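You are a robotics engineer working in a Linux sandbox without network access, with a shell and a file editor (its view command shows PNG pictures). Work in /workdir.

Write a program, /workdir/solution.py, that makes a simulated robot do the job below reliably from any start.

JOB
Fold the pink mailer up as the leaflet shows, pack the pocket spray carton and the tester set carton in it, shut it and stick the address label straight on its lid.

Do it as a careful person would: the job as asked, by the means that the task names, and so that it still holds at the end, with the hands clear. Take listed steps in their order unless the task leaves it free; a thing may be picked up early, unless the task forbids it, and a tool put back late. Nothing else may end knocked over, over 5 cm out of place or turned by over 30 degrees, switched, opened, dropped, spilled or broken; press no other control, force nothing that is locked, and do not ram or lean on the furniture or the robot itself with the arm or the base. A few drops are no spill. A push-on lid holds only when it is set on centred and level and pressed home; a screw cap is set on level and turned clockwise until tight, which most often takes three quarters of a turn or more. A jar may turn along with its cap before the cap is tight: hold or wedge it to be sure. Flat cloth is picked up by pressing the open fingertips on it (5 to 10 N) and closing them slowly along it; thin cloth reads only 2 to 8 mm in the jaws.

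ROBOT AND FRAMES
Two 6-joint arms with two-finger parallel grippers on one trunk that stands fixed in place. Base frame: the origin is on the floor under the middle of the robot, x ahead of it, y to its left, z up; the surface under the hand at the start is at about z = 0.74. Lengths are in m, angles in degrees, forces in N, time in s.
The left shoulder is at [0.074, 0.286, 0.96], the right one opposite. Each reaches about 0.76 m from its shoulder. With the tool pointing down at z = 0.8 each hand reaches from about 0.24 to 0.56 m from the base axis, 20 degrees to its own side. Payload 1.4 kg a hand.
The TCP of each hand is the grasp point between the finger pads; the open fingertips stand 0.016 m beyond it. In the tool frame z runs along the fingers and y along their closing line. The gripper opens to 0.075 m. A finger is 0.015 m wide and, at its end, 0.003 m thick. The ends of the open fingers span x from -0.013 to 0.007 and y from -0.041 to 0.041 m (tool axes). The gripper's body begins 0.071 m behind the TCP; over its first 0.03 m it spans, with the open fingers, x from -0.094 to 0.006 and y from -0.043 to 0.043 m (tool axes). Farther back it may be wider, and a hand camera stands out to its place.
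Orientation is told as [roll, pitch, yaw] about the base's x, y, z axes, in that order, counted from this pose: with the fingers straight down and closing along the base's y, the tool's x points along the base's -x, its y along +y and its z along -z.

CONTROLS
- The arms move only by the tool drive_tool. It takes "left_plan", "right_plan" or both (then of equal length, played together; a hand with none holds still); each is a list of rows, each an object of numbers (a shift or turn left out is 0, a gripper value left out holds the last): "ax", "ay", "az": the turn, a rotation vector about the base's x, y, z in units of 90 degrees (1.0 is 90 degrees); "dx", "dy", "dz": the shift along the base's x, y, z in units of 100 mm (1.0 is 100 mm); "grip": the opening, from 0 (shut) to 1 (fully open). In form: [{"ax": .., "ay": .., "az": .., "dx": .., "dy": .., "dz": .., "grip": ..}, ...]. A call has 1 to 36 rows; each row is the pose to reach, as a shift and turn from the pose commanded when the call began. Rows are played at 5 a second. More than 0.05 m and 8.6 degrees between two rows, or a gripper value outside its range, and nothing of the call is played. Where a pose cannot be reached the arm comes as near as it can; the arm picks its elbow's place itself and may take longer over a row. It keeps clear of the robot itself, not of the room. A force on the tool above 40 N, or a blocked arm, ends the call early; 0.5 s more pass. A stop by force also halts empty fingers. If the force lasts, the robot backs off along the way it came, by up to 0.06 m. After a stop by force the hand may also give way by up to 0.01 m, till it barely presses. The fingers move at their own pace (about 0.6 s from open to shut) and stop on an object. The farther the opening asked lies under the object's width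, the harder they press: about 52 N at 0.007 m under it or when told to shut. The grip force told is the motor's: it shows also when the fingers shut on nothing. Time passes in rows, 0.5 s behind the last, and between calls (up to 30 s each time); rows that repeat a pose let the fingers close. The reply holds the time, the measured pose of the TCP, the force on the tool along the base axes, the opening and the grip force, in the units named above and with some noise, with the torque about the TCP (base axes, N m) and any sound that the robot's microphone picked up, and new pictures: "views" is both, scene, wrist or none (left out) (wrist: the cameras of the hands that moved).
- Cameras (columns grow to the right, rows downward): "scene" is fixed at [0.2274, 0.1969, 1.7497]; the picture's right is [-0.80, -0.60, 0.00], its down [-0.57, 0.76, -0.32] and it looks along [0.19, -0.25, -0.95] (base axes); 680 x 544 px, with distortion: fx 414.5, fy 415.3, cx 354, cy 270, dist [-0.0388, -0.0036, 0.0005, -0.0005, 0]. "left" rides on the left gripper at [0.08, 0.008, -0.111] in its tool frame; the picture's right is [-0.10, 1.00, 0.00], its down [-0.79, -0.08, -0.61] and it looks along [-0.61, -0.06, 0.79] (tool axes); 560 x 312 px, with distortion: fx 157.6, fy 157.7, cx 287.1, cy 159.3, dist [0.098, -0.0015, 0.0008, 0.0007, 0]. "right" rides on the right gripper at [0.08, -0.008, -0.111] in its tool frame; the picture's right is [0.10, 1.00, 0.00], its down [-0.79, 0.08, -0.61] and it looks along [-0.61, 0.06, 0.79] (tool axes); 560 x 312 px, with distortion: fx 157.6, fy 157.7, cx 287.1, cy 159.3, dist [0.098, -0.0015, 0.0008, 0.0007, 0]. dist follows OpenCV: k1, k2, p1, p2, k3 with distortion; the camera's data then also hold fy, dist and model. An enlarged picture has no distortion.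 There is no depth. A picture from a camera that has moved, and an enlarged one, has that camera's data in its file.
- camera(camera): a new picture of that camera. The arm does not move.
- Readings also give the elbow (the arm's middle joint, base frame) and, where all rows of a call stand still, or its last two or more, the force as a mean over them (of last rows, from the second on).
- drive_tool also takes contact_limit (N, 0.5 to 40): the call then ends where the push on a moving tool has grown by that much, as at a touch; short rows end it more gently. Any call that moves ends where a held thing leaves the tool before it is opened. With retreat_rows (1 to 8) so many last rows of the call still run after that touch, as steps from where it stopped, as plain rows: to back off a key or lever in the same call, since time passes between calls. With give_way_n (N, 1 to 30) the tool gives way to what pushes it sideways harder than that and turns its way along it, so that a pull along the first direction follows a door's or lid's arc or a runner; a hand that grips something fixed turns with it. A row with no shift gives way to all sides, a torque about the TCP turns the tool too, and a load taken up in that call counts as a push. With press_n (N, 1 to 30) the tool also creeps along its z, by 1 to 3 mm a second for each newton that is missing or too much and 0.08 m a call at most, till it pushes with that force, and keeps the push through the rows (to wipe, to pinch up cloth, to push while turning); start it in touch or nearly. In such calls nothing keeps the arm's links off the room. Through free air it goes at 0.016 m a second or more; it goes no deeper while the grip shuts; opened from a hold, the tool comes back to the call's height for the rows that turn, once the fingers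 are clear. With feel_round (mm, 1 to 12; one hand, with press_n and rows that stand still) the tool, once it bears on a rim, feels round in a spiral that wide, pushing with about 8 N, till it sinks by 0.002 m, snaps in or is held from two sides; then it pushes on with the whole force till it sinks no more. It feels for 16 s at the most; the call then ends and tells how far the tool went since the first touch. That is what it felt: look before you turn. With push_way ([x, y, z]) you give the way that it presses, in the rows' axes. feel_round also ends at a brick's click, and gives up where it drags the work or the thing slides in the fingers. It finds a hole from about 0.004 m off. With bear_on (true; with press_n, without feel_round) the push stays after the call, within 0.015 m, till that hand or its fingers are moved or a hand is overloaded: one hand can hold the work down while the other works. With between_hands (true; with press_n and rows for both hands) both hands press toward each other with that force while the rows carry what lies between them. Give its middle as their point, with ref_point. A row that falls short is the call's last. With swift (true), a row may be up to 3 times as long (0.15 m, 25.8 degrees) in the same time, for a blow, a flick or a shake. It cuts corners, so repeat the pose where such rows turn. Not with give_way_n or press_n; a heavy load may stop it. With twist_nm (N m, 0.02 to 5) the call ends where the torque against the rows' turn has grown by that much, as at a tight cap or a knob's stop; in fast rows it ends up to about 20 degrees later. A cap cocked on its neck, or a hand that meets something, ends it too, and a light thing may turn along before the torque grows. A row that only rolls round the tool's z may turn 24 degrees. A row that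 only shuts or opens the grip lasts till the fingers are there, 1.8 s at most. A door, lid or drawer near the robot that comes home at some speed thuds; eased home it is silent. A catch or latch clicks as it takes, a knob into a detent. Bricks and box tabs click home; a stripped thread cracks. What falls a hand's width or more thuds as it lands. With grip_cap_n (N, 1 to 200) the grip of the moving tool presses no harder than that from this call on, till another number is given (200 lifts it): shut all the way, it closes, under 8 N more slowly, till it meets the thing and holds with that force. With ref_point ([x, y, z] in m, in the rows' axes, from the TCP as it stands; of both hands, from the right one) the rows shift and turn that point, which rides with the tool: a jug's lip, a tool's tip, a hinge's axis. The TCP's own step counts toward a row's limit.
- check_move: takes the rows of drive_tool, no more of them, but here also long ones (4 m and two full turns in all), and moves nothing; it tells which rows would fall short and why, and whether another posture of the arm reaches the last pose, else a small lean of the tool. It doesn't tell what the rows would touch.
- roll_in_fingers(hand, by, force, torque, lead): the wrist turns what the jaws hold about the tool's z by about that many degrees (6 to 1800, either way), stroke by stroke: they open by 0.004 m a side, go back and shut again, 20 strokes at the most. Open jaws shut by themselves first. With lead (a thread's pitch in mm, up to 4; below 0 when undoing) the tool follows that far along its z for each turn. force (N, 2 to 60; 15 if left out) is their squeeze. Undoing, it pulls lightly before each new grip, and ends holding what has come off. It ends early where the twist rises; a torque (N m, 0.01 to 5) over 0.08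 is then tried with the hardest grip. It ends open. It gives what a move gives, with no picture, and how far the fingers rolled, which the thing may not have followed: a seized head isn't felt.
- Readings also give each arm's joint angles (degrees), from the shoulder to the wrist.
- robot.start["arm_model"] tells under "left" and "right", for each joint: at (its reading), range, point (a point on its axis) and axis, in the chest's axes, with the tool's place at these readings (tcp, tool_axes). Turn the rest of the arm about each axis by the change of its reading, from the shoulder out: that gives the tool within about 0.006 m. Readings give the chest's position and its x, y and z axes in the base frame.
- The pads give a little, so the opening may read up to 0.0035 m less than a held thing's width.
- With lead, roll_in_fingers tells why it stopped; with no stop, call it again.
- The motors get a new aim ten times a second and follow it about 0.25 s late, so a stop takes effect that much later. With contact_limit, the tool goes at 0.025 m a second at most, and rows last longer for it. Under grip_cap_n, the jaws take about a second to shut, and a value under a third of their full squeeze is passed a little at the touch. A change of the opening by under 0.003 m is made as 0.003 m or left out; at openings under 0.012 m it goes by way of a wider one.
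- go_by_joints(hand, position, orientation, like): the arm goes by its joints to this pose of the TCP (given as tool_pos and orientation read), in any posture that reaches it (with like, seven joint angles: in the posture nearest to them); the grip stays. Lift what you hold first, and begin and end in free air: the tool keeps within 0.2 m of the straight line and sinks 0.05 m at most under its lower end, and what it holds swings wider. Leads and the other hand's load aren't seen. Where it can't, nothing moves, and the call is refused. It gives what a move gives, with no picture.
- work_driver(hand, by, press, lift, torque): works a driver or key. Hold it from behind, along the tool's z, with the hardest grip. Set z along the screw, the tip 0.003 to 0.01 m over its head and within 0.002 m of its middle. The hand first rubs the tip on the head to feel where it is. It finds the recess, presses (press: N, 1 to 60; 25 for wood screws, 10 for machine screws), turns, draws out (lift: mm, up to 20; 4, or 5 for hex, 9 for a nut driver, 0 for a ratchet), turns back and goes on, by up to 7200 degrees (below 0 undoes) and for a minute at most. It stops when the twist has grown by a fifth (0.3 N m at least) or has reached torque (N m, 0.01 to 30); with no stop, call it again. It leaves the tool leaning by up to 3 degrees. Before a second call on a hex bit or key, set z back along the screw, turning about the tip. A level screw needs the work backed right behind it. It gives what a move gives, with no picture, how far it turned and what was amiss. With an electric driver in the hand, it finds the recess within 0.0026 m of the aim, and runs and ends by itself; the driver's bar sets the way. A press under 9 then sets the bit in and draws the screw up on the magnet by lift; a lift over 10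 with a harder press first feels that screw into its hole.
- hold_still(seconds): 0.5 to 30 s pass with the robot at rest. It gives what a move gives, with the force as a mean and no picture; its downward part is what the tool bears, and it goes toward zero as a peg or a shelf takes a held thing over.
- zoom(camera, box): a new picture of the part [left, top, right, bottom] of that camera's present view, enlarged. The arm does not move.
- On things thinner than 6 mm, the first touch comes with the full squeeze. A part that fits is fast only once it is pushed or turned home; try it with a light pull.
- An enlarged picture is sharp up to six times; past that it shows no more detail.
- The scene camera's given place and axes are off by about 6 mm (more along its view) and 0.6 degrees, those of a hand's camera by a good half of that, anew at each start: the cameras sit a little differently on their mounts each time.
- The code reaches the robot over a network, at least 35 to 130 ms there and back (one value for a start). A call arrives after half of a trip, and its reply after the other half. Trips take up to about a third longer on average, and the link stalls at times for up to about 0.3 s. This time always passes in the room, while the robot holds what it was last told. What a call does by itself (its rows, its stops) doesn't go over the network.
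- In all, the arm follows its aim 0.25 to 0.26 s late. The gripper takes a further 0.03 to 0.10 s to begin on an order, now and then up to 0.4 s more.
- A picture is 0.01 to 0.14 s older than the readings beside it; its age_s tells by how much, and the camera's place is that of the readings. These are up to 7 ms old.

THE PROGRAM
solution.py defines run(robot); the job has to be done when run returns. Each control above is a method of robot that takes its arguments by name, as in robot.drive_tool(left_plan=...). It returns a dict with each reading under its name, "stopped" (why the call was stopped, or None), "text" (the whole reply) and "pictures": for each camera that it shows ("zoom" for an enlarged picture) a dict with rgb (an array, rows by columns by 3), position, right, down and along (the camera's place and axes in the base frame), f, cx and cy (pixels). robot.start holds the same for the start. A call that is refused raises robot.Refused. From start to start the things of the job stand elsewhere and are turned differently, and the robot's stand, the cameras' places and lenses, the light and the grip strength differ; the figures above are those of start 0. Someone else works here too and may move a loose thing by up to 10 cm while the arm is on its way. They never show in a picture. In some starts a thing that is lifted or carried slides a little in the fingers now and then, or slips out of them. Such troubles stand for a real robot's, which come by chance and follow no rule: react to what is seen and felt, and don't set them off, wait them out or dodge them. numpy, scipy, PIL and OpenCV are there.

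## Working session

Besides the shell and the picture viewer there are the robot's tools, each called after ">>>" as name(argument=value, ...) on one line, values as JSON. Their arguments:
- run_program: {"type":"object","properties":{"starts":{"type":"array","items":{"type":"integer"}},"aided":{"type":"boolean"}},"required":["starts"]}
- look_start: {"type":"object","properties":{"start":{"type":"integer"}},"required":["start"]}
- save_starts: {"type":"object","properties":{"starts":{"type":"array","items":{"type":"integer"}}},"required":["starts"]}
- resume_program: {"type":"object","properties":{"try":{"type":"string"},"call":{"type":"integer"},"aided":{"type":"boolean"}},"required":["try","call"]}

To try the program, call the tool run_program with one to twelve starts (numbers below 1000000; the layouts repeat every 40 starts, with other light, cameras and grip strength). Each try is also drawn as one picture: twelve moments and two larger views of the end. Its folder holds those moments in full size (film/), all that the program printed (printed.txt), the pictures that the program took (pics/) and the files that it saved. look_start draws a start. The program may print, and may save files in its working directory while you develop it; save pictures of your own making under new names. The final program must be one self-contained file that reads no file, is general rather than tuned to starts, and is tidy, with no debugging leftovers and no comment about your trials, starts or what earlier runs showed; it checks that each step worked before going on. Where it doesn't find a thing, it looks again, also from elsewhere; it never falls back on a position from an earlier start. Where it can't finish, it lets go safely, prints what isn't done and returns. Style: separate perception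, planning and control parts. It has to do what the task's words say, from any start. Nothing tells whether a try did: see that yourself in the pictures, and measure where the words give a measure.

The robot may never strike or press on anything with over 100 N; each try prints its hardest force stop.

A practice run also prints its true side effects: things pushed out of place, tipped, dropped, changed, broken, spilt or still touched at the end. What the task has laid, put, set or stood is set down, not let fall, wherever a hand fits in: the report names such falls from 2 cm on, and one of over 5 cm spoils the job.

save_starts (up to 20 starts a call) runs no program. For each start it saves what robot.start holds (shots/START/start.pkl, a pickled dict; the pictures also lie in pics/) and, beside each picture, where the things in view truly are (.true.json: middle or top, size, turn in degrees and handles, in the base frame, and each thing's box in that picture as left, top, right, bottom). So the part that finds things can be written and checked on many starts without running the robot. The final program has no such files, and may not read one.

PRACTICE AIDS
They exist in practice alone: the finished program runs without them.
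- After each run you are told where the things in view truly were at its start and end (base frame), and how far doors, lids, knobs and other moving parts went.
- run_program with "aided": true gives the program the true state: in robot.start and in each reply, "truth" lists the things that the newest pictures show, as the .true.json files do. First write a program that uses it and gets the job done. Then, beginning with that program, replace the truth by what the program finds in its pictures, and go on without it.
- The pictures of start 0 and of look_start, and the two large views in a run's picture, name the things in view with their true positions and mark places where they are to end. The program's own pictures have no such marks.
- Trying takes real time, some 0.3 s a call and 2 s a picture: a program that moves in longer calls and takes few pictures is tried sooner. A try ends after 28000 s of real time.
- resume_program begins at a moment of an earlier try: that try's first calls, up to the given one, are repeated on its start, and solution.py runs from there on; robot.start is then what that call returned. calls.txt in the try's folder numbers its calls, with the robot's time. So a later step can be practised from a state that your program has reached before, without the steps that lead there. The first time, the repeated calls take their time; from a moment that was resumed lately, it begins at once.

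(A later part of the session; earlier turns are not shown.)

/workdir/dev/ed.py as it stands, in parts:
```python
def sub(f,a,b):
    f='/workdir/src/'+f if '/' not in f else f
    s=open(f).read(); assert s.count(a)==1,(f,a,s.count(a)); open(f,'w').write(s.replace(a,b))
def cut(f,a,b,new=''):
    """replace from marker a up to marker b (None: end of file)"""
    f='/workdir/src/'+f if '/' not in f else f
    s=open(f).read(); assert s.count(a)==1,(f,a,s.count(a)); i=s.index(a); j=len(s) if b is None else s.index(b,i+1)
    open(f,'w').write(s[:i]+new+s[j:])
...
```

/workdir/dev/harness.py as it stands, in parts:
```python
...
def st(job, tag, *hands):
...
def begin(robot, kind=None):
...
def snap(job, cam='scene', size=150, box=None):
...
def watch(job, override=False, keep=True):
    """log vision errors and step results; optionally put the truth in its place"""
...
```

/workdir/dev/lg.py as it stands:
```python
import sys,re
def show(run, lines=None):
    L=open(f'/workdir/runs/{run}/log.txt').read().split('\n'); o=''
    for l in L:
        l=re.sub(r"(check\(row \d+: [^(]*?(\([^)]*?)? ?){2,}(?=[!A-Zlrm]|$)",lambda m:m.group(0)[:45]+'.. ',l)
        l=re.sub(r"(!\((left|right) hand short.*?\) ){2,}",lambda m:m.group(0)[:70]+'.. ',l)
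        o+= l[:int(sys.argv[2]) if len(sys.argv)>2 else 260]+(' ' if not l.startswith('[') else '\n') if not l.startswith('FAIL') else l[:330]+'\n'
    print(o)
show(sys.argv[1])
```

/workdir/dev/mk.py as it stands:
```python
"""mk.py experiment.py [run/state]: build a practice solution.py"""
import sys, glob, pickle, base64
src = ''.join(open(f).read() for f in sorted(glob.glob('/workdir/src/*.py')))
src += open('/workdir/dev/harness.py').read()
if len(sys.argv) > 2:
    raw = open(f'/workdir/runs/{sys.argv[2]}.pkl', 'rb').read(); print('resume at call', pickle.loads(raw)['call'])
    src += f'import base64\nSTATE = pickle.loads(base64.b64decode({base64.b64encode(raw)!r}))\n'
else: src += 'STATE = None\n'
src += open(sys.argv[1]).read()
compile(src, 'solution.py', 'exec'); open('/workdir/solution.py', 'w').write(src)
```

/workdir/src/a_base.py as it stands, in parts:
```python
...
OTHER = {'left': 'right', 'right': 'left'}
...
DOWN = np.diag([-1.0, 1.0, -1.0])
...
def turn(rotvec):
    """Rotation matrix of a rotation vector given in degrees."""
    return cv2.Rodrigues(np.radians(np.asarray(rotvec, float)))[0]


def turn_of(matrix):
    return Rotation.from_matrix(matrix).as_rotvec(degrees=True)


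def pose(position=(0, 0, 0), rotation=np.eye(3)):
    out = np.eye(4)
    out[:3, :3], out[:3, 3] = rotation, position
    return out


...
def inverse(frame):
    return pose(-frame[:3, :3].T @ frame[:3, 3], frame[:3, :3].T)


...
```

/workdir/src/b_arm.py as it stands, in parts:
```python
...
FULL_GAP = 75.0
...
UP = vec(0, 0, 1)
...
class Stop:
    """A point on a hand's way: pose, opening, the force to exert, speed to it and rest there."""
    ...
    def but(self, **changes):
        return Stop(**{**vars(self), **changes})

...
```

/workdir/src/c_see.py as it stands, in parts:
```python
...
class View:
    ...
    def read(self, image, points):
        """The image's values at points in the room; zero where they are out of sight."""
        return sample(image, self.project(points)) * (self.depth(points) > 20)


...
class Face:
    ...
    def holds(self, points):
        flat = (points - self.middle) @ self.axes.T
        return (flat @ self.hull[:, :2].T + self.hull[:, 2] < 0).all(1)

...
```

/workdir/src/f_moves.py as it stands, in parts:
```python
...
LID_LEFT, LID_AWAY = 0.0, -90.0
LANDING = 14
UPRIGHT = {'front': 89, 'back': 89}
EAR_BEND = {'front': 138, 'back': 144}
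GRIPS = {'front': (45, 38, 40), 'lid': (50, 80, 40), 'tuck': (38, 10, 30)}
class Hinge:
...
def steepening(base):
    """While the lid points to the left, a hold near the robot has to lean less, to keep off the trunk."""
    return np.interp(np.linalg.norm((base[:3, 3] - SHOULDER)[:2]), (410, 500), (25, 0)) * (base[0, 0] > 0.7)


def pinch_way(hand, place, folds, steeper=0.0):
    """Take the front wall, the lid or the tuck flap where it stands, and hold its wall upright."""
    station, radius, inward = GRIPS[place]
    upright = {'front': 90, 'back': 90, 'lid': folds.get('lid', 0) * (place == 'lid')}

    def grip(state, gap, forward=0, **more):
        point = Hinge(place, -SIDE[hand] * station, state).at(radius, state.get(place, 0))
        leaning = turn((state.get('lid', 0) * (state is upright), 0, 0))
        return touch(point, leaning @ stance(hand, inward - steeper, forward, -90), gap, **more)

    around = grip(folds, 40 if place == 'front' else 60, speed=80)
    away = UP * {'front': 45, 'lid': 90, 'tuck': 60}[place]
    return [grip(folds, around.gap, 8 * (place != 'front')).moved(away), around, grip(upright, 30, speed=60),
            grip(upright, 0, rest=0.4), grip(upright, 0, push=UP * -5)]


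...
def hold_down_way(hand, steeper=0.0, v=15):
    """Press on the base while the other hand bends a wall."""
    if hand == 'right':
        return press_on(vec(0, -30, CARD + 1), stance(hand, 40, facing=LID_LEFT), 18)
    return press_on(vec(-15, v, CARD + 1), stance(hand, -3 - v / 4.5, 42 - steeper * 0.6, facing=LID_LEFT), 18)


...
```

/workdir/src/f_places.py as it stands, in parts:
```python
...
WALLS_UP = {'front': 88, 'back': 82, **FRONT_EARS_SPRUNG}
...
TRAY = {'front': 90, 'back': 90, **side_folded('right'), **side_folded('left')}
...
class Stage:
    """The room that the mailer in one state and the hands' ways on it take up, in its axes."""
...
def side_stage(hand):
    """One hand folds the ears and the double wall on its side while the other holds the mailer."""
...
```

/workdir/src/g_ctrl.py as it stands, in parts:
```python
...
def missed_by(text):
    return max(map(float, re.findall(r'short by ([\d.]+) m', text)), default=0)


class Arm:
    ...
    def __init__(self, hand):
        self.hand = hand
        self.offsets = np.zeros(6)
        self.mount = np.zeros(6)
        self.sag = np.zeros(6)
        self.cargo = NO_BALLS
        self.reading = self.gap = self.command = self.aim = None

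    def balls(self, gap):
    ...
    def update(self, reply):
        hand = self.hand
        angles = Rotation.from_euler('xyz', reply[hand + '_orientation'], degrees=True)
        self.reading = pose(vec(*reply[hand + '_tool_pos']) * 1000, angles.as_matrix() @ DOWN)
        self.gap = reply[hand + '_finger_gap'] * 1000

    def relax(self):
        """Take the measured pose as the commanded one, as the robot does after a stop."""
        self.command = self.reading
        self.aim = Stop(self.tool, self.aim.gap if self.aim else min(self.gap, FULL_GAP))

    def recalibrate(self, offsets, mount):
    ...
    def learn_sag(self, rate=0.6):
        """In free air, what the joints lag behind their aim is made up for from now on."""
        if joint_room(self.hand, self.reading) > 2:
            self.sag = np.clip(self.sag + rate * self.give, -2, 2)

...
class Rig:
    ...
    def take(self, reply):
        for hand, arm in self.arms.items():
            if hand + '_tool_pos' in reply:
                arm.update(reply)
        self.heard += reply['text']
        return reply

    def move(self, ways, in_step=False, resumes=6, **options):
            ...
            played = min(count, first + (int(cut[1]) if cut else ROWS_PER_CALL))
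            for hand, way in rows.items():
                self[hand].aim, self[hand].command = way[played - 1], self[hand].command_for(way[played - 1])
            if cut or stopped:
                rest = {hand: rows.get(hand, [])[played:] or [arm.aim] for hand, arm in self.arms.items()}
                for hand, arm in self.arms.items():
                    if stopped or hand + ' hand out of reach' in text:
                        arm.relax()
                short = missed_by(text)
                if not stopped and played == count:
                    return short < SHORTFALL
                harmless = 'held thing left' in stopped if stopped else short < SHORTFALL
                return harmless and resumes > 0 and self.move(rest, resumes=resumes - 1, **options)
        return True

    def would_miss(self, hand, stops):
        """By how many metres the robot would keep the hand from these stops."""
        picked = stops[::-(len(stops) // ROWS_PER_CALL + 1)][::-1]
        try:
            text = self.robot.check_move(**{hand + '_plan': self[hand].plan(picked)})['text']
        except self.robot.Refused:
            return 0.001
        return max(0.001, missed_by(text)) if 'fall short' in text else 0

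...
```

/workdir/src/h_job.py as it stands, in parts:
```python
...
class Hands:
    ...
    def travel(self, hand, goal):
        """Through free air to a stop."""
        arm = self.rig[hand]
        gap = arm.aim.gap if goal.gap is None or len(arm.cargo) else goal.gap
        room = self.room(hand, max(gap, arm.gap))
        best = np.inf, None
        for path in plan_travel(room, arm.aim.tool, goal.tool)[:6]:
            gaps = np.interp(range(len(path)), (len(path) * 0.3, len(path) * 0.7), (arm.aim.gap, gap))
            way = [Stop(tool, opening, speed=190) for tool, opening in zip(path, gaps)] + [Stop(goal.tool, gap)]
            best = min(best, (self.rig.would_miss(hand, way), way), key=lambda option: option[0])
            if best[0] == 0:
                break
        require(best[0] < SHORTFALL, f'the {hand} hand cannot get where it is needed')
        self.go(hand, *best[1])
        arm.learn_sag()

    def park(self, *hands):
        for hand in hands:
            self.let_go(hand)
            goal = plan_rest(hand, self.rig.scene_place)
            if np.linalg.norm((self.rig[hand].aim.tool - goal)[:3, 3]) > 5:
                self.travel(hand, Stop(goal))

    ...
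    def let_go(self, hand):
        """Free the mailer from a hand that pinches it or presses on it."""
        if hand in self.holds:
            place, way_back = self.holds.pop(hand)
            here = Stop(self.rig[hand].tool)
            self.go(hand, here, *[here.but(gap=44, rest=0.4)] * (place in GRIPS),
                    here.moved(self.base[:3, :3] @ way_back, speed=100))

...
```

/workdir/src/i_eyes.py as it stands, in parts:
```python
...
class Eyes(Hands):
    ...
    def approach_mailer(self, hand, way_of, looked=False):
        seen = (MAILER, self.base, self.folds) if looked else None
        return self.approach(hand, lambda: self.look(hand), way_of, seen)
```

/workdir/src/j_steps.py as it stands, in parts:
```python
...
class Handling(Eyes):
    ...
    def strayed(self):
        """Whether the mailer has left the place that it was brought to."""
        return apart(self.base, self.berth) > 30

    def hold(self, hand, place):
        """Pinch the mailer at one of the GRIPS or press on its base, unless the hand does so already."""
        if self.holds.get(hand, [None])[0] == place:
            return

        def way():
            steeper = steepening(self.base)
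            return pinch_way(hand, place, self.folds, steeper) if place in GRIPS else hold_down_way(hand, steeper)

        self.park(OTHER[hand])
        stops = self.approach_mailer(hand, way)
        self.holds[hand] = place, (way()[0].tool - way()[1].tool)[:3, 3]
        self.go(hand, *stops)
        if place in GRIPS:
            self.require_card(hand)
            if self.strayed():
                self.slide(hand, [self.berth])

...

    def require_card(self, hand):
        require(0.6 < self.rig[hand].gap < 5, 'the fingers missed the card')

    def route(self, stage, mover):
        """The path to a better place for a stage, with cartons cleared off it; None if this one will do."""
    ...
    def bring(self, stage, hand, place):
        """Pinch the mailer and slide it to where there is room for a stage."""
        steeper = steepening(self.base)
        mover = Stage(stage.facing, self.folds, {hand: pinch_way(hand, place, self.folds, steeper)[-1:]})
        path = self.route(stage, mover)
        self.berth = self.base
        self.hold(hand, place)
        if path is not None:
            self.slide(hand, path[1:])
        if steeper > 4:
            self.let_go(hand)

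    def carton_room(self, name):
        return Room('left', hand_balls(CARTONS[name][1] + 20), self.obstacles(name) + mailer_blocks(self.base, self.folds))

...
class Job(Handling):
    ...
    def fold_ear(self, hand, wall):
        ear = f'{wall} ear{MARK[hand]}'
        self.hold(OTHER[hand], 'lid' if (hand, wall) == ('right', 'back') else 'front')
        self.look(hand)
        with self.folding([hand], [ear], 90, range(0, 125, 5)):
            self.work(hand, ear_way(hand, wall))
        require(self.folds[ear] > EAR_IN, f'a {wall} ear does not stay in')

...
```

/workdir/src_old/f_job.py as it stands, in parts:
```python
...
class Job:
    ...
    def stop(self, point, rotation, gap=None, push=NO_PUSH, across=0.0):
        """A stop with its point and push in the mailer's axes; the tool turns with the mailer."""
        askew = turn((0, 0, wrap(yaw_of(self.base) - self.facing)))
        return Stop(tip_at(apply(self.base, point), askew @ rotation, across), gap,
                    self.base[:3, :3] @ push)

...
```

View /workdir/runs/122_start11/snaps.png

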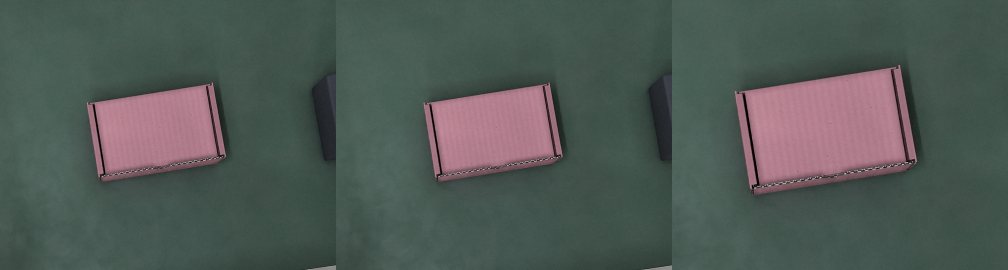

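View /workdir/runs/122_start1/snaps.png

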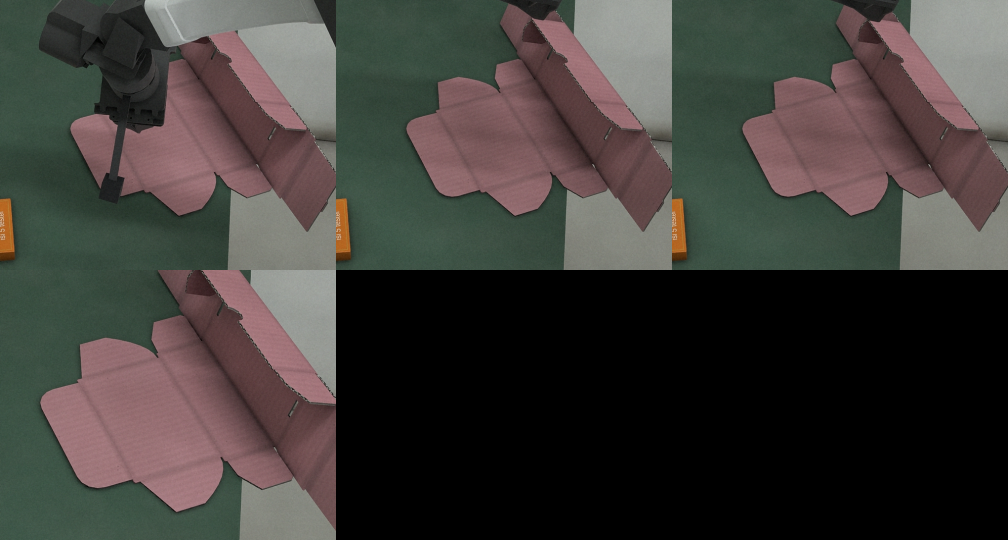

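```bash
cd /workdir; cat > dev/x2.py <<'E'
def run(robot):
    job = begin(robot); watch(job); OPT['stop'] = True
    job.fold_ear('right', 'front'); st(job, 'ear', 'left')
    go = job.go
    def traced(hand, *stops, **k):
        if len(stops) > 6: go(hand, *stops, **k); st(job, 'travel', hand); return
        for s in stops: go(hand, s, **k); st(job, 'go', hand)
        if hand == 'left': snap(job)
    job.park('right')
    job.go = traced
    try: job.hold('left', 'lid')
    except Failure as e: print(e)
    print(job.folds)
E
python dev/mk.py dev/x2.py 122_start1/s6; sed -n '/^22[0-9]/p;/^23[0-3]/p' runs/122_start1/calls.txt | cut -c1-150
```

```text
resume at call 210
220 514.2 s drive_tool
221 514.3 s camera
222 516.1 s camera
223 516.3 s check_move
224 519.9 s drive_tool
225 522.4 s drive_tool
226 522.7 s check_move
227 528.3 s drive_tool
228 528.3 s camera
229 528.8 s camera
230 529.1 s check_move
231 535.6 s drive_tool
232 535.6 s camera
233 539.8 s drive_tool
```

>>> resume_program(try="122_start1", call=210, aided=true)

```text
start 1: the program ran to its end; ended at 545 s after 52 calls; force stops 0; side effects: none; picture: runs/123_start1/film.png
truly, at the start (base frame, m): pink mailer middle [0.49, -0.077, 0.741], turned -66.0 degrees; pocket spray carton middle [0.435, 0.255, 0.749], turned 137.0 degrees; pink mailer inside top [0.493, -0.076, 0.742], turned -66.0 degrees; tester set carton middle [0.613, 0.194, 0.748], turned -76.0 degrees; address label middle [0.49, -0.405, 0.815], turned -56.0 degrees; pink mailer front wall middle [0.417, -0.11, 0.741], turned to 0.0 degrees (shut 90.0, open 0.0); pink mailer right front ear middle [0.462, -0.207, 0.741], turned to -0.0 degrees (shut 90.0, open 0.0); pink mailer left front ear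 middle [0.374, -0.013, 0.741], turned to -0.0 degrees (shut 90.0, open 0.0); pink mailer right outer wall middle [0.538, -0.183, 0.741], turned to -0.0 degrees (shut 90.0, open 0.0); pink mailer right wall top middle [0.551, -0.213, 0.741], turned to -0.0 degrees (shut 90.0, open 0.0); pink mailer right inner wall middle [0.564, -0.241, 0.741], turned to -0.0 degrees (shut 90.0, open 0.0); label feeder middle [0.526, -0.381, 0.777], turned -56.0 degrees; pink mailer left outer wall middle [0.442, 0.029, 0.741], turned to -0.0 degrees (shut 90.0, open 0.0); pink mailer right back ear middle [0.606, -0.142, 0.741], turned to 0.0 degrees (shut 90.0, open 0.0); pink mailer back wall middle [0.563, -0.044, 0.741], turned to -0.0 degrees (shut 90.0, open 0.0); pink mailer left wall top middle [0.429, 0.058, 0.741], turned to -0.0 degrees (shut 90.0, open 0.0)
truly, at the end (base frame, m): pink mailer middle [0.403, 0.012, 0.741], turned -89.0 degrees; pocket spray carton middle [0.454, 0.283, 0.749], turned -180.0 degrees; pink mailer inside top [0.407, 0.012, 0.742], turned -89.0 degrees; tester set carton middle [0.613, 0.194, 0.748], turned -76.0 degrees; address label middle [0.49, -0.405, 0.815], turned -56.0 degrees; pink mailer left lid wing middle [0.495, 0.112, 0.842], turned to 0.4 degrees (shut 90.0, open 0.0); pink mailer left back ear middle [0.464, 0.119, 0.767], turned to -1.0 degrees (shut 90.0, open 0.0); pink mailer lid middle [0.496, 0.013, 0.841], turned to -0.3 degrees (shut 90.0, open 0.0); pink mailer tuck flap middle [0.525, 0.013, 0.911], turned to 0.8 degrees (shut 90.0, open 0.0); pink mailer back wall middle [0.465, 0.012, 0.768], turned to 67.3 degrees (shut 90.0, open 0.0); pink mailer left outer wall middle [0.401, 0.128, 0.741], turned to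 0.5 degrees (shut 90.0, open 0.0); pink mailer left front ear middle [0.346, 0.117, 0.769], turned to -0.9 degrees (shut 90.0, open 0.0); pink mailer left wall top middle [0.401, 0.16, 0.742], turned to -0.0 degrees (shut 90.0, open 0.0); pink mailer left inner wall middle [0.4, 0.191, 0.742], turned to -0.1 degrees (shut 90.0, open 0.0); pink mailer front wall middle [0.347, 0.011, 0.77], turned to 81.8 degrees (shut 90.0, open 0.0); pink mailer right lid wing middle [0.498, -0.086, 0.842], turned to 0.7 degrees (shut 90.0, open 0.0)
truly, parts that move: pink mailer front wall turns from 90 (shut) to 0 (open) degrees: 0 at the start, 0 to 140.6 on the way, 81.8 at the end; pink mailer right front ear turns from 90 (shut) to 0 (open) degrees: -0 at the start, -9.2 to 132.9 on the way, 78.2 at the end; pink mailer left front ear turns from 90 (shut) to 0 (open) degrees: -0 at the start, -9.2 to 1.1 on the way, -0.9 at the end; pink mailer right outer wall turns from 90 (shut) to 0 (open) degrees: -0 at the start, -0 to 0.8 on the way, 0 at the end; pink mailer right wall top turns from 90 (shut) to 0 (open) degrees: -0 at the start, -0 to -0 on the way, -0 at the end; pink mailer right inner wall turns from 90 (shut) to 0 (open) degrees: -0 at the start, -0 to -0 on the way, -0 at the end; pink mailer left outer wall turns from 90 (shut) to 0 (open) degrees: -0 at the start, -0.5 to 1.5 on the way, 0.5 at the end; pink mailer right back ear turns from 90 (shut) to 0 (open) degrees: 0 at the start, -5.1 to 0.7 on the way, -1 at the end
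ear: l[-46 -56 33] lag[-7 -6 2] F[-3 0 6] g2 box[0 0 1]y-0t1 fe+=78
go: l[-44 -55 32] lag[-2 0 1] F[2 3 0] g2 box[0 2 0]y-1 F=82
go: l[-54 -64 15] lag[8 9 18] F[0 1 8] g44 box[0 2 0]y-1 
go: l[-60 -66 58] lag[13 10 20] F[1 2 8] g44 box[0 2 0]y-1 
travel: l[-123 -34 96] lag[9 8 17] F[1 -1 5] g72 box[0 2 0]y-1 
travel: l[-54 83 219] lag[4 8 5] F[3 8 5] g60 box[3 5 0]y-0 
go: l[-55 76 111] lag[5 15 22] F[2 5 7] g60 box[16 -11 11]y4t13 B=68
go: l[-58 39 117] lag[8 13 23] F[1 3 6] g30 box[15 -13 0]y4 
go: l[-58 39 116] lag[8 12 23] F[1 3 7] g0 box[15 -13 0]y4 
go: l[-67 28 101] lag[17 23 39] F[1 4 5] g0 box[15 -13 0]y4 
the fingers missed the card
{'back': np.float64(73.37734954184491), 'front ear+': np.float64(85.31521711592288), 'front ear-': np.float64(-2.286944670270296), 'front': np.float64(83.28251258577815)}
```

```bash
cd /workdir; cat > dev/x2.py <<'E'
def run(robot):
    job = begin(robot); OPT['stop'] = True
    rig = job.rig; arm = rig['left']; take = rig.take; relax = arm.relax
    def spy(reply):
        if 'out of reach' in reply['text']: print([l for l in reply['text'].split('\n') if 'reach' in l], reply['stopped'], reply['left_tool_pos'])
        return take(reply)
    rig.take = spy
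    def rel():
        d = arm.command @ inverse(arm.reading); print('relax: cmd-reading', (arm.command - arm.reading)[:3, 3], turn_of(d[:3, :3]), 'aim push', arm.aim.push); relax()
    arm.relax = rel
    def show(tag): print(tag, 'cmd-reading', (arm.command - arm.reading)[:3, 3], turn_of((arm.command @ inverse(arm.reading))[:3, :3]), 'give', arm.give, 'sag', arm.sag)
    show('start')
    job.bring(side_stage('right'), 'left', 'front'); show('brought')
    job.let_go('left'); show('free')
    job.go('left', Stop(pose(UP * 60) @ arm.aim.tool)); show('up')
E
python dev/mk.py dev/x2.py 122_start1/s5; grep -l "out of reach\|short" runs/1[01]*/log.txt | wc -l; grep -o "!([a-z]* hand short[^)]*)" runs/1[012]*/log.txt | awk -F'!' '{print $2}' | sed 's/row [0-9]*/row/g' | sort | uniq -c
```

```text
resume at call 197
4
      3 (left hand short: row (row: BOdy; )
     44 (left hand short: row (row: BOdy; sh)
      1 (right hand short: row (row: BOdy; s)
      2 (right hand short: row (row: OTHER; sh)
```

>>> resume_program(try="122_start1", call=197, aided=false)

```text
start 1: the program ran to its end; ended at 492 s after 16 calls; force stops 0; side effects: none; picture: runs/124_start1/film.png
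truly, at the start (base frame, m): pink mailer middle [0.49, -0.077, 0.741], turned -66.0 degrees; pocket spray carton middle [0.435, 0.255, 0.749], turned 137.0 degrees; pink mailer inside top [0.493, -0.076, 0.742], turned -66.0 degrees; tester set carton middle [0.613, 0.194, 0.748], turned -76.0 degrees; address label middle [0.49, -0.405, 0.815], turned -56.0 degrees; pink mailer front wall middle [0.417, -0.11, 0.741], turned to 0.0 degrees (shut 90.0, open 0.0); pink mailer right front ear middle [0.462, -0.207, 0.741], turned to -0.0 degrees (shut 90.0, open 0.0); pink mailer left front ear middle [0.374, -0.013, 0.741], turned to -0.0 degrees (shut 90.0, open 0.0); pink mailer right outer wall middle [0.538, -0.183, 0.741], turned to -0.0 degrees (shut 90.0, open 0.0); pink mailer right wall top middle [0.551, -0.213, 0.741], turned to -0.0 degrees (shut 90.0, open 0.0); pink mailer right inner wall middle [0.564, -0.241, 0.741], turned to -0.0 degrees (shut 90.0, open 0.0); label feeder middle [0.526, -0.381, 0.777], turned -56.0 degrees; pink mailer left outer wall middle [0.442, 0.029, 0.741], turned to -0.0 degrees (shut 90.0, open 0.0); pink mailer right back ear middle [0.606, -0.142, 0.741], turned to 0.0 degrees (shut 90.0, open 0.0); pink mailer back wall middle [0.563, -0.044, 0.741], turned to -0.0 degrees (shut 90.0, open 0.0); pink mailer left wall top middle [0.429, 0.058, 0.741], turned to -0.0 degrees (shut 90.0, open 0.0)
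truly, at the end (base frame, m): pink mailer middle [0.421, 0.024, 0.741], turned -92.0 degrees; pocket spray carton middle [0.454, 0.283, 0.749], turned -180.0 degrees; pink mailer inside top [0.425, 0.024, 0.743], turned -92.0 degrees; tester set carton middle [0.613, 0.194, 0.748], turned -76.0 degrees; address label middle [0.49, -0.405, 0.815], turned -56.0 degrees; pink mailer left front ear middle [0.37, 0.133, 0.769], turned to -0.9 degrees (shut 90.0, open 0.0); pink mailer front wall middle [0.366, 0.026, 0.77], turned to 83.9 degrees (shut 90.0, open 0.0); pink mailer left lid wing middle [0.505, 0.12, 0.846], turned to 0.4 degrees (shut 90.0, open 0.0); pink mailer left outer wall middle [0.425, 0.141, 0.742], turned to 0.7 degrees (shut 90.0, open 0.0); pink mailer lid middle [0.501, 0.021, 0.846], turned to 0.4 degrees (shut 90.0, open 0.0); pink mailer left back ear middle [0.484, 0.128, 0.768], turned to -1.0 degrees (shut 90.0, open 0.0); pink mailer left wall top middle [0.427, 0.173, 0.742], turned to -0.0 degrees (shut 90.0, open 0.0); pink mailer back wall middle [0.48, 0.022, 0.77], turned to 74.1 degrees (shut 90.0, open 0.0); pink mailer tuck flap middle [0.521, 0.02, 0.919], turned to 0.4 degrees (shut 90.0, open 0.0); pink mailer left inner wall middle [0.428, 0.204, 0.742], turned to -0.1 degrees (shut 90.0, open 0.0); pink mailer right lid wing middle [0.497, -0.078, 0.846], turned to 0.7 degrees (shut 90.0, open 0.0)
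truly, parts that move: pink mailer front wall turns from 90 (shut) to 0 (open) degrees: 0 at the start, 0 to 140.6 on the way, 83.9 at the end; pink mailer right front ear turns from 90 (shut) to 0 (open) degrees: -0 at the start, -9.2 to 1.4 on the way, -0.9 at the end; pink mailer left front ear turns from 90 (shut) to 0 (open) degrees: -0 at the start, -9.2 to 1.1 on the way, -0.9 at the end; pink mailer right outer wall turns from 90 (shut) to 0 (open) degrees: -0 at the start, -0 to 0.8 on the way, -0 at the end; pink mailer right wall top turns from 90 (shut) to 0 (open) degrees: -0 at the start, -0 to -0 on the way, 0 at the end; pink mailer right inner wall turns from 90 (shut) to 0 (open) degrees: -0 at the start, -0 to -0 on the way, -0 at the end; pink mailer left outer wall turns from 90 (shut) to 0 (open) degrees: -0 at the start, -0.5 to 1.1 on the way, 0.7 at the end; pink mailer right back ear turns from 90 (shut) to 0 (open) degrees: 0 at the start, -5.1 to 0.7 on the way, -1.1 at the end
start cmd-reading [ 1.4  0.2 -1.6] [-0.4 -0.3  0.2] give [ 0.1 -0.   0.1  0.  -0.   0.3] sag [ 0.   0.4 -0.2  0.1  0.3  0.1]
["left hand out of reach, approached as far as the arm can: row 9 (row 9: the arm would meet the robot's body; short by 0.013 m and 2.0 degrees)"] None [0.3273, -0.1447, 0.7993]
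relax: cmd-reading [-10.1  15.3 -24.3] [ 3.7  3.6 -0.8] aim push [ 0.  0. -5.]
brought cmd-reading [-3.1  7.5  0.2] [1.4 4.2 1.7] give [-0.9 -0.1 -2.2  5.7  0.3  1.4] sag [-0.1  0.4 -0.2  0.   0.1 -0.3]
free cmd-reading [  9.9 -10.7  15.9] [-2.   1.2  0.1] give [-0.2 -0.2 -4.2  3.7  2.1  1.4] sag [-0.1  0.4 -0.2  0.   0.1 -0.3]
up cmd-reading [ 6.4 -9.4 15.5] [-2.1  1.2  0.2] give [-0.1  0.1 -3.7  2.8  2.1  1.6] sag [-0.1  0.4 -0.2  0.   0.1 -0.3]
```

```bash
cd /workdir; python dev/lg.py 122_start11 400 | grep -n "short\|STOP" | cut -c1-250 | head; cat src/b_arm.py | sed -n 1,155p
```

```text
10:roll_side_wall l l<1,-2,-0> !!STOP@319(stopped in row 29 (left hand): the held thing left the tool; the comma) !(heard: click) m<-1,-1,-0 o-90/90> be-=89 fe-=89 i-=94 o-=90 t-=85 [s12 330]
19:FAIL take_label: a hand was stopped on its way r<2,-3,-0 w-90/102 w+90/99> la<5,-6,0> !!STOP@472(stopped in row 12 (right hand): the force on the tool passed its limit) 


# ============================================================== the robot's shape

FULL_GAP = 75.0
TIP = vec(1, 0, 16)
WRIST = vec(-44, 0, -166)
SHOULDER = vec(60, 300, 960)
UPPER_ARM, FOREARM, WRIST_LINK, ELBOW_BEND = 264.0, 252.2, 74.0, 13.76
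JOINT_RANGE = np.array([[-148, 173], [-88, 118], [2, 175], [-88, 88], [2, 178], [-118, 118]])
UP = vec(0, 0, 1)


def arm_places(hand, joints):
    """Forward kinematics, also for stacks: the elbow, the forearm's end and the tool's pose."""
    s = SIDE[hand]
    swing, lift, elbow, pitch, side, roll = np.moveaxis(np.asarray(joints, float)[..., None], -2, 0)
    out = cosd(swing) * (1, 0, 0) - s * sind(swing) * (0, 1, 0)
    fore, bend = lift + elbow - ELBOW_BEND, lift + elbow + pitch
    link = out * sind(bend) + UP * cosd(bend)
    knee = SHOULDER * (1, s, 1) + out * (20 + UPPER_ARM * sind(lift)) + UP * UPPER_ARM * cosd(lift)
    end = knee + FOREARM * (out * sind(fore) + UP * cosd(fore))
    z = link * sind(side) + s * cosd(side) * np.cross(UP, out)
    x = out * cosd(bend) - UP * sind(bend)
    x = x * cosd(roll) - s * sind(roll) * np.cross(z, x)
    tool = np.zeros(x.shape[:-1] + (4, 4))
    tool[..., :3, :3] = np.stack([x, np.cross(z, x), z], -1)
    tool[..., :3, 3], tool[..., 3, 3] = end + link * WRIST_LINK - tool[..., :3, :3] @ WRIST, 1
    return knee, end, tool


def tool_pose(hand, joints):
    return arm_places(hand, joints)[2]


def joints_for(hand, tool):
    """Inverse kinematics, also for stacks; out of reach, it gives the stretched arm."""
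    s = SIDE[hand]
    wrist = apply(tool, WRIST) - SHOULDER * (1, s, 1)
    out = wrist * (1, 1, 0) / np.hypot(wrist[..., :1], wrist[..., 1:2])
    z = tool[..., :3, 2]
    bend = np.degrees(np.arctan2(dot(z, out), z[..., 2])) % 360
    far = dot(wrist, out) - 20 - WRIST_LINK * sind(bend)
    high = wrist[..., 2] - WRIST_LINK * cosd(bend)
    spread = (far ** 2 + high ** 2 - UPPER_ARM ** 2 - FOREARM ** 2) / (2 * UPPER_ARM * FOREARM)
    knee = np.arccos(np.clip(spread, -1, 1))
    lift = np.degrees(np.arctan2(far, high)
                      - np.arctan2(FOREARM * np.sin(knee), UPPER_ARM + FOREARM * np.cos(knee)))
    elbow = np.degrees(knee) + ELBOW_BEND
    x = out * cosd(bend)[..., None] - UP * sind(bend)[..., None]
    side = np.arccos(np.clip(s * dot(z, np.cross(UP, out)), -1, 1))
    roll = np.arctan2(dot(tool[..., :3, 0], np.cross(z, x)), dot(tool[..., :3, 0], x))
    return np.stack([-s * np.degrees(np.arctan2(out[..., 1], out[..., 0])), lift, elbow,
                     bend - lift - elbow, np.degrees(side), -s * np.degrees(roll)], -1)


def joint_room(hand, tool, least_bend=8):
    """Degrees left before the first joint meets its end, or the arm is all but stretched."""
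    joints = joints_for(hand, tool)
    ends = np.minimum(joints - JOINT_RANGE[:, 0], JOINT_RANGE[:, 1] - joints).min(-1)
    return np.minimum(ends, joints[..., 2] - ELBOW_BEND - least_bend)


def pointing(way, camera):
    """Tool axes with the fingers along `way` and the hand's camera on the side of `camera`."""
    z = unit(way)
    x = unit(np.asarray(camera, float) - z * (z @ camera))
    return np.stack([x, np.cross(z, x), z], 1)


def lean(hand, inward=0.0, forward=0.0, yaw=0.0):
    """Tool axes with the fingers tilted from straight down towards the middle and ahead."""
    s = SIDE[hand]
    return turn((-s * inward, 0, 0)) @ turn((0, -forward, 0)) @ turn((0, 0, s * yaw)) @ DOWN


def within_reach(hand, tool, room=8):
    """The pose, drawn towards the arm's own place as far as is needed to reach it."""
    way = unit((vec(300, SIDE[hand] * 280, 0) - tool[:3, 3]) * (1, 1, 0))
    options = [pose(way * shift) @ tool for shift in range(0, 300, 10)]
    return next((option for option in options if joint_room(hand, option) >= room), options[-1])


def tip_at(point, rotation, across=0.0):
    """The tool pose with the fingertips at a point, or the spot `across` from their middle."""
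    return pose(point - rotation @ (TIP + (0, across, 0)), rotation)


def tip_slopes(hand, joints):
    """How the fingertips move with each joint, in metres per radian."""
    tips = apply(tool_pose(hand, joints + np.eye(7, 6) * 0.01), TIP)
    return (tips[:6] - tips[6]).T / np.radians(0.01) / 1000


def within_range(joints, room=3):
    return np.clip(joints, JOINT_RANGE[:, 0] + room, JOINT_RANGE[:, 1] - room)


def nearest_in_range(hand, joints):
    """Joint angles within their range that keep the fingertips in place and turn the tool least."""
    goal, found = tool_pose(hand, joints), within_range(joints)
    for _ in range(6 * (found != joints).any()):
        errors = np.array([np.append(apply(tool, TIP) - apply(goal, TIP), turn_of(tool[:3, :3] @ goal[:3, :3].T) / 5)
                           for tool in tool_pose(hand, found + np.eye(7, 6) * 0.01)])
        slopes = (errors[:6] - errors[6]).T / 0.01
        pushed_out = within_range(found + np.sign(joints - found) * 0.1) == found
        step = np.linalg.solve(slopes.T @ slopes + np.diag(0.01 + 1e6 * pushed_out * (found != joints)),
                               -slopes.T @ errors[6])
        found = within_range(found + np.clip(step, -10, 10))
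    return found


def hand_balls(gap):
    """Balls (x, y, z, radius) in tool axes that fill the hand and its camera."""
    finger = [(1, 12, 5.5), (-3, 0, 8), (-4, -15, 11), (-22, -16, 10), (-8, -36, 14),
              (-36, -36, 14), (-9, -55, 16), (-42, -55, 16), (-78, -55, 15)]
    wide = max(43, gap / 2 + 28) - 15
    return np.array(
        [(x, s * (gap / 2 + radius * (0.4 - z / 110)), z, radius)
         for x, z, radius in finger for s in (1, -1)]
        + [(x, y, -73, 16) for x in (-80, -56, -32, -8) for y in (-wide, 0, wide)]
        + [(-44, 0, -105, 31), (-44, 0, -132, 31), (*WRIST, 46),
           (25, 0, -100, 12), (55, 0, -112, 12), (85, 0, -118, 24)])


def arm_balls(hand, tools, on_hand):
    """For a stack of tool poses, the centres and radii of balls that fill hand and forearm."""
    knee, end, _ = arm_places(hand, joints_for(hand, tools))
    forearm = end[:, None] + (knee - end)[:, None] * np.linspace(0, 1, 6)[:, None]
    return (np.concatenate([apply(tools, on_hand[:, :3]), forearm], 1),
            np.append(on_hand[:, 3], [42] * 6))


def whole_arm_balls(hand, tool, on_hand):
    """The same for one pose, with the upper arm."""
    centres, radii = arm_balls(hand, tool[None], on_hand)
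    upper_arm = np.linspace(SHOULDER * (1, SIDE[hand], 1), centres[0, -1], 6)
    return np.vstack([centres[0], upper_arm]), np.append(radii, [45] * 6)


class Stop:
    """A point on a hand's way: pose, opening, the force to exert, speed to it and rest there."""

    def __init__(self, tool=None, gap=None, push=(0, 0, 0), speed=120.0, rest=0.0):
        self.tool, self.gap, self.push = tool, gap, np.asarray(push, float)
        self.speed, self.rest = speed, rest

    def but(self, **changes):
        return Stop(**{**vars(self), **changes})

    def placed(self, frame):
        return self.but(tool=frame @ self.tool, push=frame[:3, :3] @ self.push)

    def moved(self, shift, **changes):
        return self.but(tool=pose(shift) @ self.tool, **changes)
```

```bash
cd /workdir; grep -n "^def \|^class " src/a_base.py | tr '\n' ';'; python - <<'E'
exec(open('/workdir/dev/ed.py').read())
sub('g_ctrl.py', """        self.reading = self.gap = self.command = self.aim = None
""", """        self.reading = self.joints = self.gap = self.command = self.aim = None
        self.command_guessed = False
""")
sub('g_ctrl.py', """        self.gap = reply[hand + '_finger_gap'] * 1000

    def relax(self):
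        \"\"\"Take the measured pose as the commanded one, as the robot does after a stop.\"\"\"
        self.command = self.reading
        self.aim = Stop(self.tool, self.aim.gap if self.aim else min(self.gap, FULL_GAP))
""", """        self.gap, self.joints = reply[hand + '_finger_gap'] * 1000, reply[hand + '_joint angles']

    def relax(self):
        \"\"\"Take the measured pose as the commanded one, as the robot does after a stop.\"\"\"
        self.command, self.command_guessed = self.reading, False
        self.aim = Stop(self.tool, self.aim.gap if self.aim else min(self.gap, FULL_GAP))

    def fall_short(self, by):
        \"\"\"The robot has held its command back by so many millimetres, but does not tell which way.\"\"\"
        shift, swing = (self.command - self.reading)[:3, 3], turn_of((self.command @ inverse(self.reading))[:3, :3])
        part = max(0, 1 - by / max(np.linalg.norm(shift), 1))
        self.command = pose(self.reading[:3, 3] + shift * part, turn(swing * part) @ self.reading[:3, :3])
        self.aim, self.command_guessed = Stop(self.tool, self.aim.gap), True
""")
sub('g_ctrl.py', """                for hand, arm in self.arms.items():
                    if stopped or hand + ' hand out of reach' in text:
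                        arm.relax()
                short = missed_by(text)
""", """                short = missed_by(text)
                for hand, arm in self.arms.items():
                    if stopped:
                        arm.relax()
                    elif hand + ' hand out of reach' in text:
                        arm.fall_short(short * 1000)
""")
sub('g_ctrl.py', """    def would_miss(self, hand, stops):""", """    def confirm_command(self, hand):
        \"\"\"In free air, give a command that is only guessed at outright.\"\"\"
        arm = self[hand]
        if arm.command_guessed:
            angles = Rotation.from_matrix(arm.command[:3, :3] @ DOWN.T).as_euler('xyz', degrees=True)
            with suppress(self.robot.Refused):
                self.take(self.robot.go_by_joints(hand=hand, position=(arm.command[:3, 3] / 1000).tolist(),
                                                  orientation=angles.tolist(), like=list(arm.joints)))
                arm.command_guessed = False

    def would_miss(self, hand, stops):""")
sub('h_job.py', """        self.go(hand, *best[1])
        arm.learn_sag()""", """        self.go(hand, *best[1])
        self.rig.confirm_command(hand)
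        arm.learn_sag()""")
cut('j_steps.py', "    def hold(self, hand, place):", "    def require_card", '''    def hold(self, hand, place, path=None):
        """Press on the mailer's base, or pinch it at one of the GRIPS and slide it along `path` or to its berth."""
        def way():
            steeper = steepening(self.base)
            return pinch_way(hand, place, self.folds, steeper) if place in GRIPS else hold_down_way(hand, steeper)

        if self.holds.get(hand, [None])[0] != place:
            self.park(OTHER[hand])
            stops = self.approach_mailer(hand, way)
            self.holds[hand] = place, (way()[0].tool - way()[1].tool)[:3, 3]
            self.go(hand, *stops)
        if place in GRIPS:
            self.require_card(hand)
            if path is not None or self.strayed():
                self.slide(hand, [self.berth] if path is None else path)
            self.go(hand, Stop(push=STEADYING))

    def slide(self, hand, path):
        """Take the pinched mailer through these poses."""
        held = inverse(self.base) @ self.rig[hand].aim.tool
        self.go(hand, Stop(), *(Stop(base @ held, speed=80) for base in path))
        self.base = self.berth = path[-1]
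        self.require_card(hand)

''')
cut('j_steps.py', "        steeper = steepening(self.base)\n        mover = Stage(", "    def carton_room", '''        steeper = steepening(self.base)
        mover = Stage(stage.facing, self.folds, {hand: [holding_stop(hand, place, self.folds, steeper)]})
        path = self.route(stage, mover)
        self.berth = self.base
        self.hold(hand, place, path)
        if steeper > 4:
            self.let_go(hand)

''')
E
grep -n "pinch_way" src/*.py dev/dry.py
```

```text
24:class Failure(Exception):;28:def require(condition, complaint):;33:def vec(*parts):;37:def unit(v):;42:def sind(angle):;46:def cosd(angle):;50:def wrap(angle, period=360):;54:def turn(rotvec):;59:def turn_of(matrix):;63:def pose(position=(0, 0, 0), rotation=np.eye(3)):;69:def about(point, rotvec):;75:def flat_pose(x, y, yaw):;79:def yaw_of(frame):;83:def apart(first, second, lever=100):;89:def inverse(frame):;93:def apply(frame, points):;100:def dot(a, b):;104:def arc(centre, radius, first, last, count):;109:def along_edges(polygon, spacing):;129:class Panel:;138:def mailer_panels():;175:def panel_frames(base, folds):;src/f_moves.py:56:def pinch_way(hand, place, folds, steeper=0.0):
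src/f_moves.py:119:    hinge, held = Hinge('back'), pinch_way('left', 'lid', folds, steeper)[-2]
src/f_moves.py:210:    held = pinch_way(hand, 'tuck', UPRIGHT)[-2]
src/f_places.py:89:    holds = pinch_way(holder, 'front', WALLS_UP) + pinch_way(holder, 'lid', WALLS_UP) * (hand == 'right')
src/f_places.py:104:    ways = {each: pinch_way(each, 'tuck', TRAY) + wing_way(each) for each in HANDS}
src/j_steps.py:26:            return pinch_way(hand, place, self.folds, steeper) if place in GRIPS else hold_down_way(hand, steeper)
dev/dry.py:27:        d.to(side_stage('right'),Stage(-90,d.folds,{'left':pinch_way('left','front',d.folds)[-1:]}),(0,0,255)); d.folds.update(side_folded('right'))
dev/dry.py:28:        d.to(side_stage('left'),Stage(-90,d.folds,{'right':pinch_way('right','front',d.folds)[-1:]}),(0,160,0)); d.folds=dict(TRAY)
```

```bash
cd /workdir; sed -n 84,110p src/f_places.py; python - <<'E'
exec(open('/workdir/dev/ed.py').read())
sub('f_moves.py', """            grip(upright, 0, rest=0.4), grip(upright, 0, push=UP * -5)]
""", """            grip(upright, 0, rest=0.4)]


def holding_way(hand, place, folds):
    way = pinch_way(hand, place, folds)
    return way + [way[-1].but(push=STEADYING)]
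""")
sub('f_moves.py', "LANDING = 14\n", "LANDING = 14\nSTEADYING = UP * -5\n")
sub('f_moves.py', "pinch_way('left', 'lid', folds, steeper)[-2]", "pinch_way('left', 'lid', folds, steeper)[-1]")
sub('f_moves.py', "pinch_way(hand, 'tuck', UPRIGHT)[-2]", "pinch_way(hand, 'tuck', UPRIGHT)[-1]")
sub('f_places.py', "pinch_way(holder, 'front', WALLS_UP) + pinch_way(holder, 'lid', WALLS_UP)", "holding_way(holder, 'front', WALLS_UP) + holding_way(holder, 'lid', WALLS_UP)")
sub('f_places.py', "pinch_way(each, 'tuck', TRAY)", "holding_way(each, 'tuck', TRAY)")
sub('j_steps.py', "[holding_stop(hand, place, self.folds, steeper)]", "pinch_way(hand, place, self.folds, steeper)[-1:]")
E
cat > dev/x2.py <<'E'
def run(robot):
    job = begin(robot); OPT['stop'] = True
    rig = job.rig; arm = rig['left']; take = rig.take
    def spy(reply):
        if 'out of reach' in reply['text']: print([l for l in reply['text'].split('\n') if 'reach' in l], reply['stopped'], reply['left_tool_pos'])
        return take(reply)
    rig.take = spy
    def show(tag): print(tag, 'cmd-reading', (arm.command - arm.reading)[:3, 3], turn_of((arm.command @ inverse(arm.reading))[:3, :3]), 'sag', arm.sag, arm.command_guessed, LAST['t'])
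    show('start')
    job.hold('left', 'front'); show('held')
    job.let_go('left'); show('free')
    job.go('left', Stop(pose(UP * 60) @ arm.aim.tool)); show('up')
    rig.confirm_command('left'); show('confirmed')
    job.go('left', Stop(pose(UP * 30) @ arm.aim.tool)); show('up')
    arm.command = pose((10, 10, -10)) @ arm.command; arm.command_guessed = True; rig.confirm_command('left'); show('confirmed')
    job.go('left', Stop(pose(UP * 30) @ arm.aim.tool)); show('up')
E
python dev/mk.py dev/x2.py 122_start1/s5
```

```text
def side_stage(hand):
    """One hand folds the ears and the double wall on its side while the other holds the mailer."""
    holder, (scoop, lifts) = OTHER[hand], scoop_way(hand)
    holds = pinch_way(holder, 'front', WALLS_UP) + pinch_way(holder, 'lid', WALLS_UP) * (hand == 'right')
    return Stage(LID_AWAY, {**WALLS_UP, **(side_folded('right') if hand == 'left' else {})}, {
        holder: holds + [holds[-1].moved(UP * lifts[0])],
        hand: ear_way(hand, 'front') + ear_way(hand, 'back') + scoop + roll_way(hand) + click_way(hand)})


def wall_stage():
    holding = [stop.moved((sway, 0, 0)) for stop in hold_down_way('left') for sway in (0, -14)]
    left = sum(prise_way(), []) + back_wall_way() + holding
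    return Stage(LID_LEFT, {}, {'left': left, 'right': sum(front_wall_way(), hold_down_way('right'))},
                 np.vstack([BASE_CORNERS * (0.8, 1, 1), (0, TUCK_END + 5, 0)]))


def lid_stage(hand, grip=None):
    """Both hands fold the wings, `hand` shuts the lid and the right one lays the label."""
    ways = {each: pinch_way(each, 'tuck', TRAY) + wing_way(each) for each in HANDS}
    ways[hand] += tuck_way(hand) + lid_way(hand, {'tuck': 42})
    if grip:
        ways['right'] += [stop.placed(LABEL_SPOT) for stop in grip.lay_way()]
    return Stage(LID_AWAY, TRAY, ways)


resume at call 197
```

>>> resume_program(try="122_start1", call=197, aided=false)

```text
start 1: the program ran to its end; ended at 486 s after 19 calls; force stops 0; side effects: none; picture: runs/125_start1/film.png
truly, at the start (base frame, m): pink mailer middle [0.49, -0.077, 0.741], turned -66.0 degrees; pocket spray carton middle [0.435, 0.255, 0.749], turned 137.0 degrees; pink mailer inside top [0.493, -0.076, 0.742], turned -66.0 degrees; tester set carton middle [0.613, 0.194, 0.748], turned -76.0 degrees; address label middle [0.49, -0.405, 0.815], turned -56.0 degrees; pink mailer front wall middle [0.417, -0.11, 0.741], turned to 0.0 degrees (shut 90.0, open 0.0); pink mailer right front ear middle [0.462, -0.207, 0.741], turned to -0.0 degrees (shut 90.0, open 0.0); pink mailer left front ear middle [0.374, -0.013, 0.741], turned to -0.0 degrees (shut 90.0, open 0.0); pink mailer right outer wall middle [0.538, -0.183, 0.741], turned to -0.0 degrees (shut 90.0, open 0.0); pink mailer right wall top middle [0.551, -0.213, 0.741], turned to -0.0 degrees (shut 90.0, open 0.0); pink mailer right inner wall middle [0.564, -0.241, 0.741], turned to -0.0 degrees (shut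 90.0, open 0.0); label feeder middle [0.526, -0.381, 0.777], turned -56.0 degrees; pink mailer left outer wall middle [0.442, 0.029, 0.741], turned to -0.0 degrees (shut 90.0, open 0.0); pink mailer right back ear middle [0.606, -0.142, 0.741], turned to 0.0 degrees (shut 90.0, open 0.0); pink mailer back wall middle [0.563, -0.044, 0.741], turned to -0.0 degrees (shut 90.0, open 0.0); pink mailer left wall top middle [0.429, 0.058, 0.741], turned to -0.0 degrees (shut 90.0, open 0.0)
truly, at the end (base frame, m): pink mailer middle [0.394, -0.084, 0.741], turned -4.0 degrees; pocket spray carton middle [0.454, 0.283, 0.749], turned -180.0 degrees; pink mailer inside top [0.394, -0.08, 0.742], turned -4.0 degrees; tester set carton middle [0.613, 0.194, 0.748], turned -76.0 degrees; address label middle [0.49, -0.405, 0.815], turned -56.0 degrees; pink mailer tuck flap middle [0.401, 0.015, 0.919], turned to 0.4 degrees (shut 90.0, open 0.0); pink mailer left lid wing middle [0.302, 0.004, 0.846], turned to 0.4 degrees (shut 90.0, open 0.0); pink mailer lid middle [0.4, -0.004, 0.846], turned to 0.5 degrees (shut 90.0, open 0.0); pink mailer front wall middle [0.39, -0.138, 0.77], turned to 83.9 degrees (shut 90.0, open 0.0); pink mailer left front ear middle [0.283, -0.13, 0.769], turned to -0.9 degrees (shut 90.0, open 0.0); pink mailer back wall middle [0.398, -0.025, 0.77], turned to 74.5 degrees (shut 90.0, open 0.0); pink mailer left back ear middle [0.292, -0.016, 0.768], turned to -1.0 degrees (shut 90.0, open 0.0); pink mailer left outer wall middle [0.278, -0.075, 0.741], turned to -0.6 degrees (shut 90.0, open 0.0); pink mailer right lid wing middle [0.498, -0.012, 0.847], turned to 0.7 degrees (shut 90.0, open 0.0); pink mailer left wall top middle [0.246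, -0.072, 0.741], turned to -0.1 degrees (shut 90.0, open 0.0); pink mailer right front ear middle [0.496, -0.146, 0.769], turned to -0.9 degrees (shut 90.0, open 0.0)
truly, parts that move: pink mailer front wall turns from 90 (shut) to 0 (open) degrees: 0 at the start, 0 to 89.7 on the way, 83.9 at the end; pink mailer right front ear turns from 90 (shut) to 0 (open) degrees: -0 at the start, -0.9 to -0 on the way, -0.9 at the end; pink mailer left front ear turns from 90 (shut) to 0 (open) degrees: -0 at the start, -0.9 to -0 on the way, -0.9 at the end; pink mailer right outer wall turns from 90 (shut) to 0 (open) degrees: -0 at the start, -0 to 0.1 on the way, 0.1 at the end; pink mailer right wall top turns from 90 (shut) to 0 (open) degrees: -0 at the start, -0 to -0 on the way, 0 at the end; pink mailer right inner wall turns from 90 (shut) to 0 (open) degrees: -0 at the start, -0 to -0 on the way, -0 at the end; pink mailer left outer wall turns from 90 (shut) to 0 (open) degrees: -0 at the start, -0.6 to -0 on the way, -0.6 at the end; pink mailer right back ear turns from 90 (shut) to 0 (open) degrees: 0 at the start, -1.1 to 0 on the way, -1.1 at the end
start cmd-reading [ 1.4  0.1 -1.6] [-0.4 -0.3  0.2] sag [ 0.   0.4 -0.2  0.1  0.3  0.1] False 455.1
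["left hand out of reach, approached as far as the arm can: row 2 (row 2: the arm would meet the robot's body; short by 0.008 m and 1.0 degrees)"] None [0.329, -0.1455, 0.7999]
held cmd-reading [ -8.8  12.  -19.1] [ 2.9  2.7 -0.7] sag [-0.1  0.7 -0.6  0.3  0.  -0.2] True 478.7
free cmd-reading [ 1.4 -2.7  3.7] [-0.6 -0.3 -0.1] sag [-0.1  0.7 -0.6  0.3  0.  -0.2] True 480.9
up cmd-reading [-0.8 -1.5  4.3] [-0.6 -0.4 -0.2] sag [-0.1  0.7 -0.6  0.3  0.  -0.2] True 482.0
confirmed cmd-reading [-0.5 -1.3  4.6] [-0.6 -0.4 -0.2] sag [-0.1  0.7 -0.6  0.3  0.  -0.2] False 482.8
up cmd-reading [-1.1 -1.8  6. ] [-0.8 -0.4 -0.2] sag [-0.1  0.7 -0.6  0.3  0.  -0.2] False 483.8
confirmed cmd-reading [0.4 0.2 2.1] [-0.4 -0.2 -0.1] sag [-0.1  0.7 -0.6  0.3  0.  -0.2] False 484.6
up cmd-reading [ 0.4 -1.6 -1.9] [ 0.  -0.2 -0. ] sag [-0.1  0.7 -0.6  0.3  0.  -0.2] False 485.6
```

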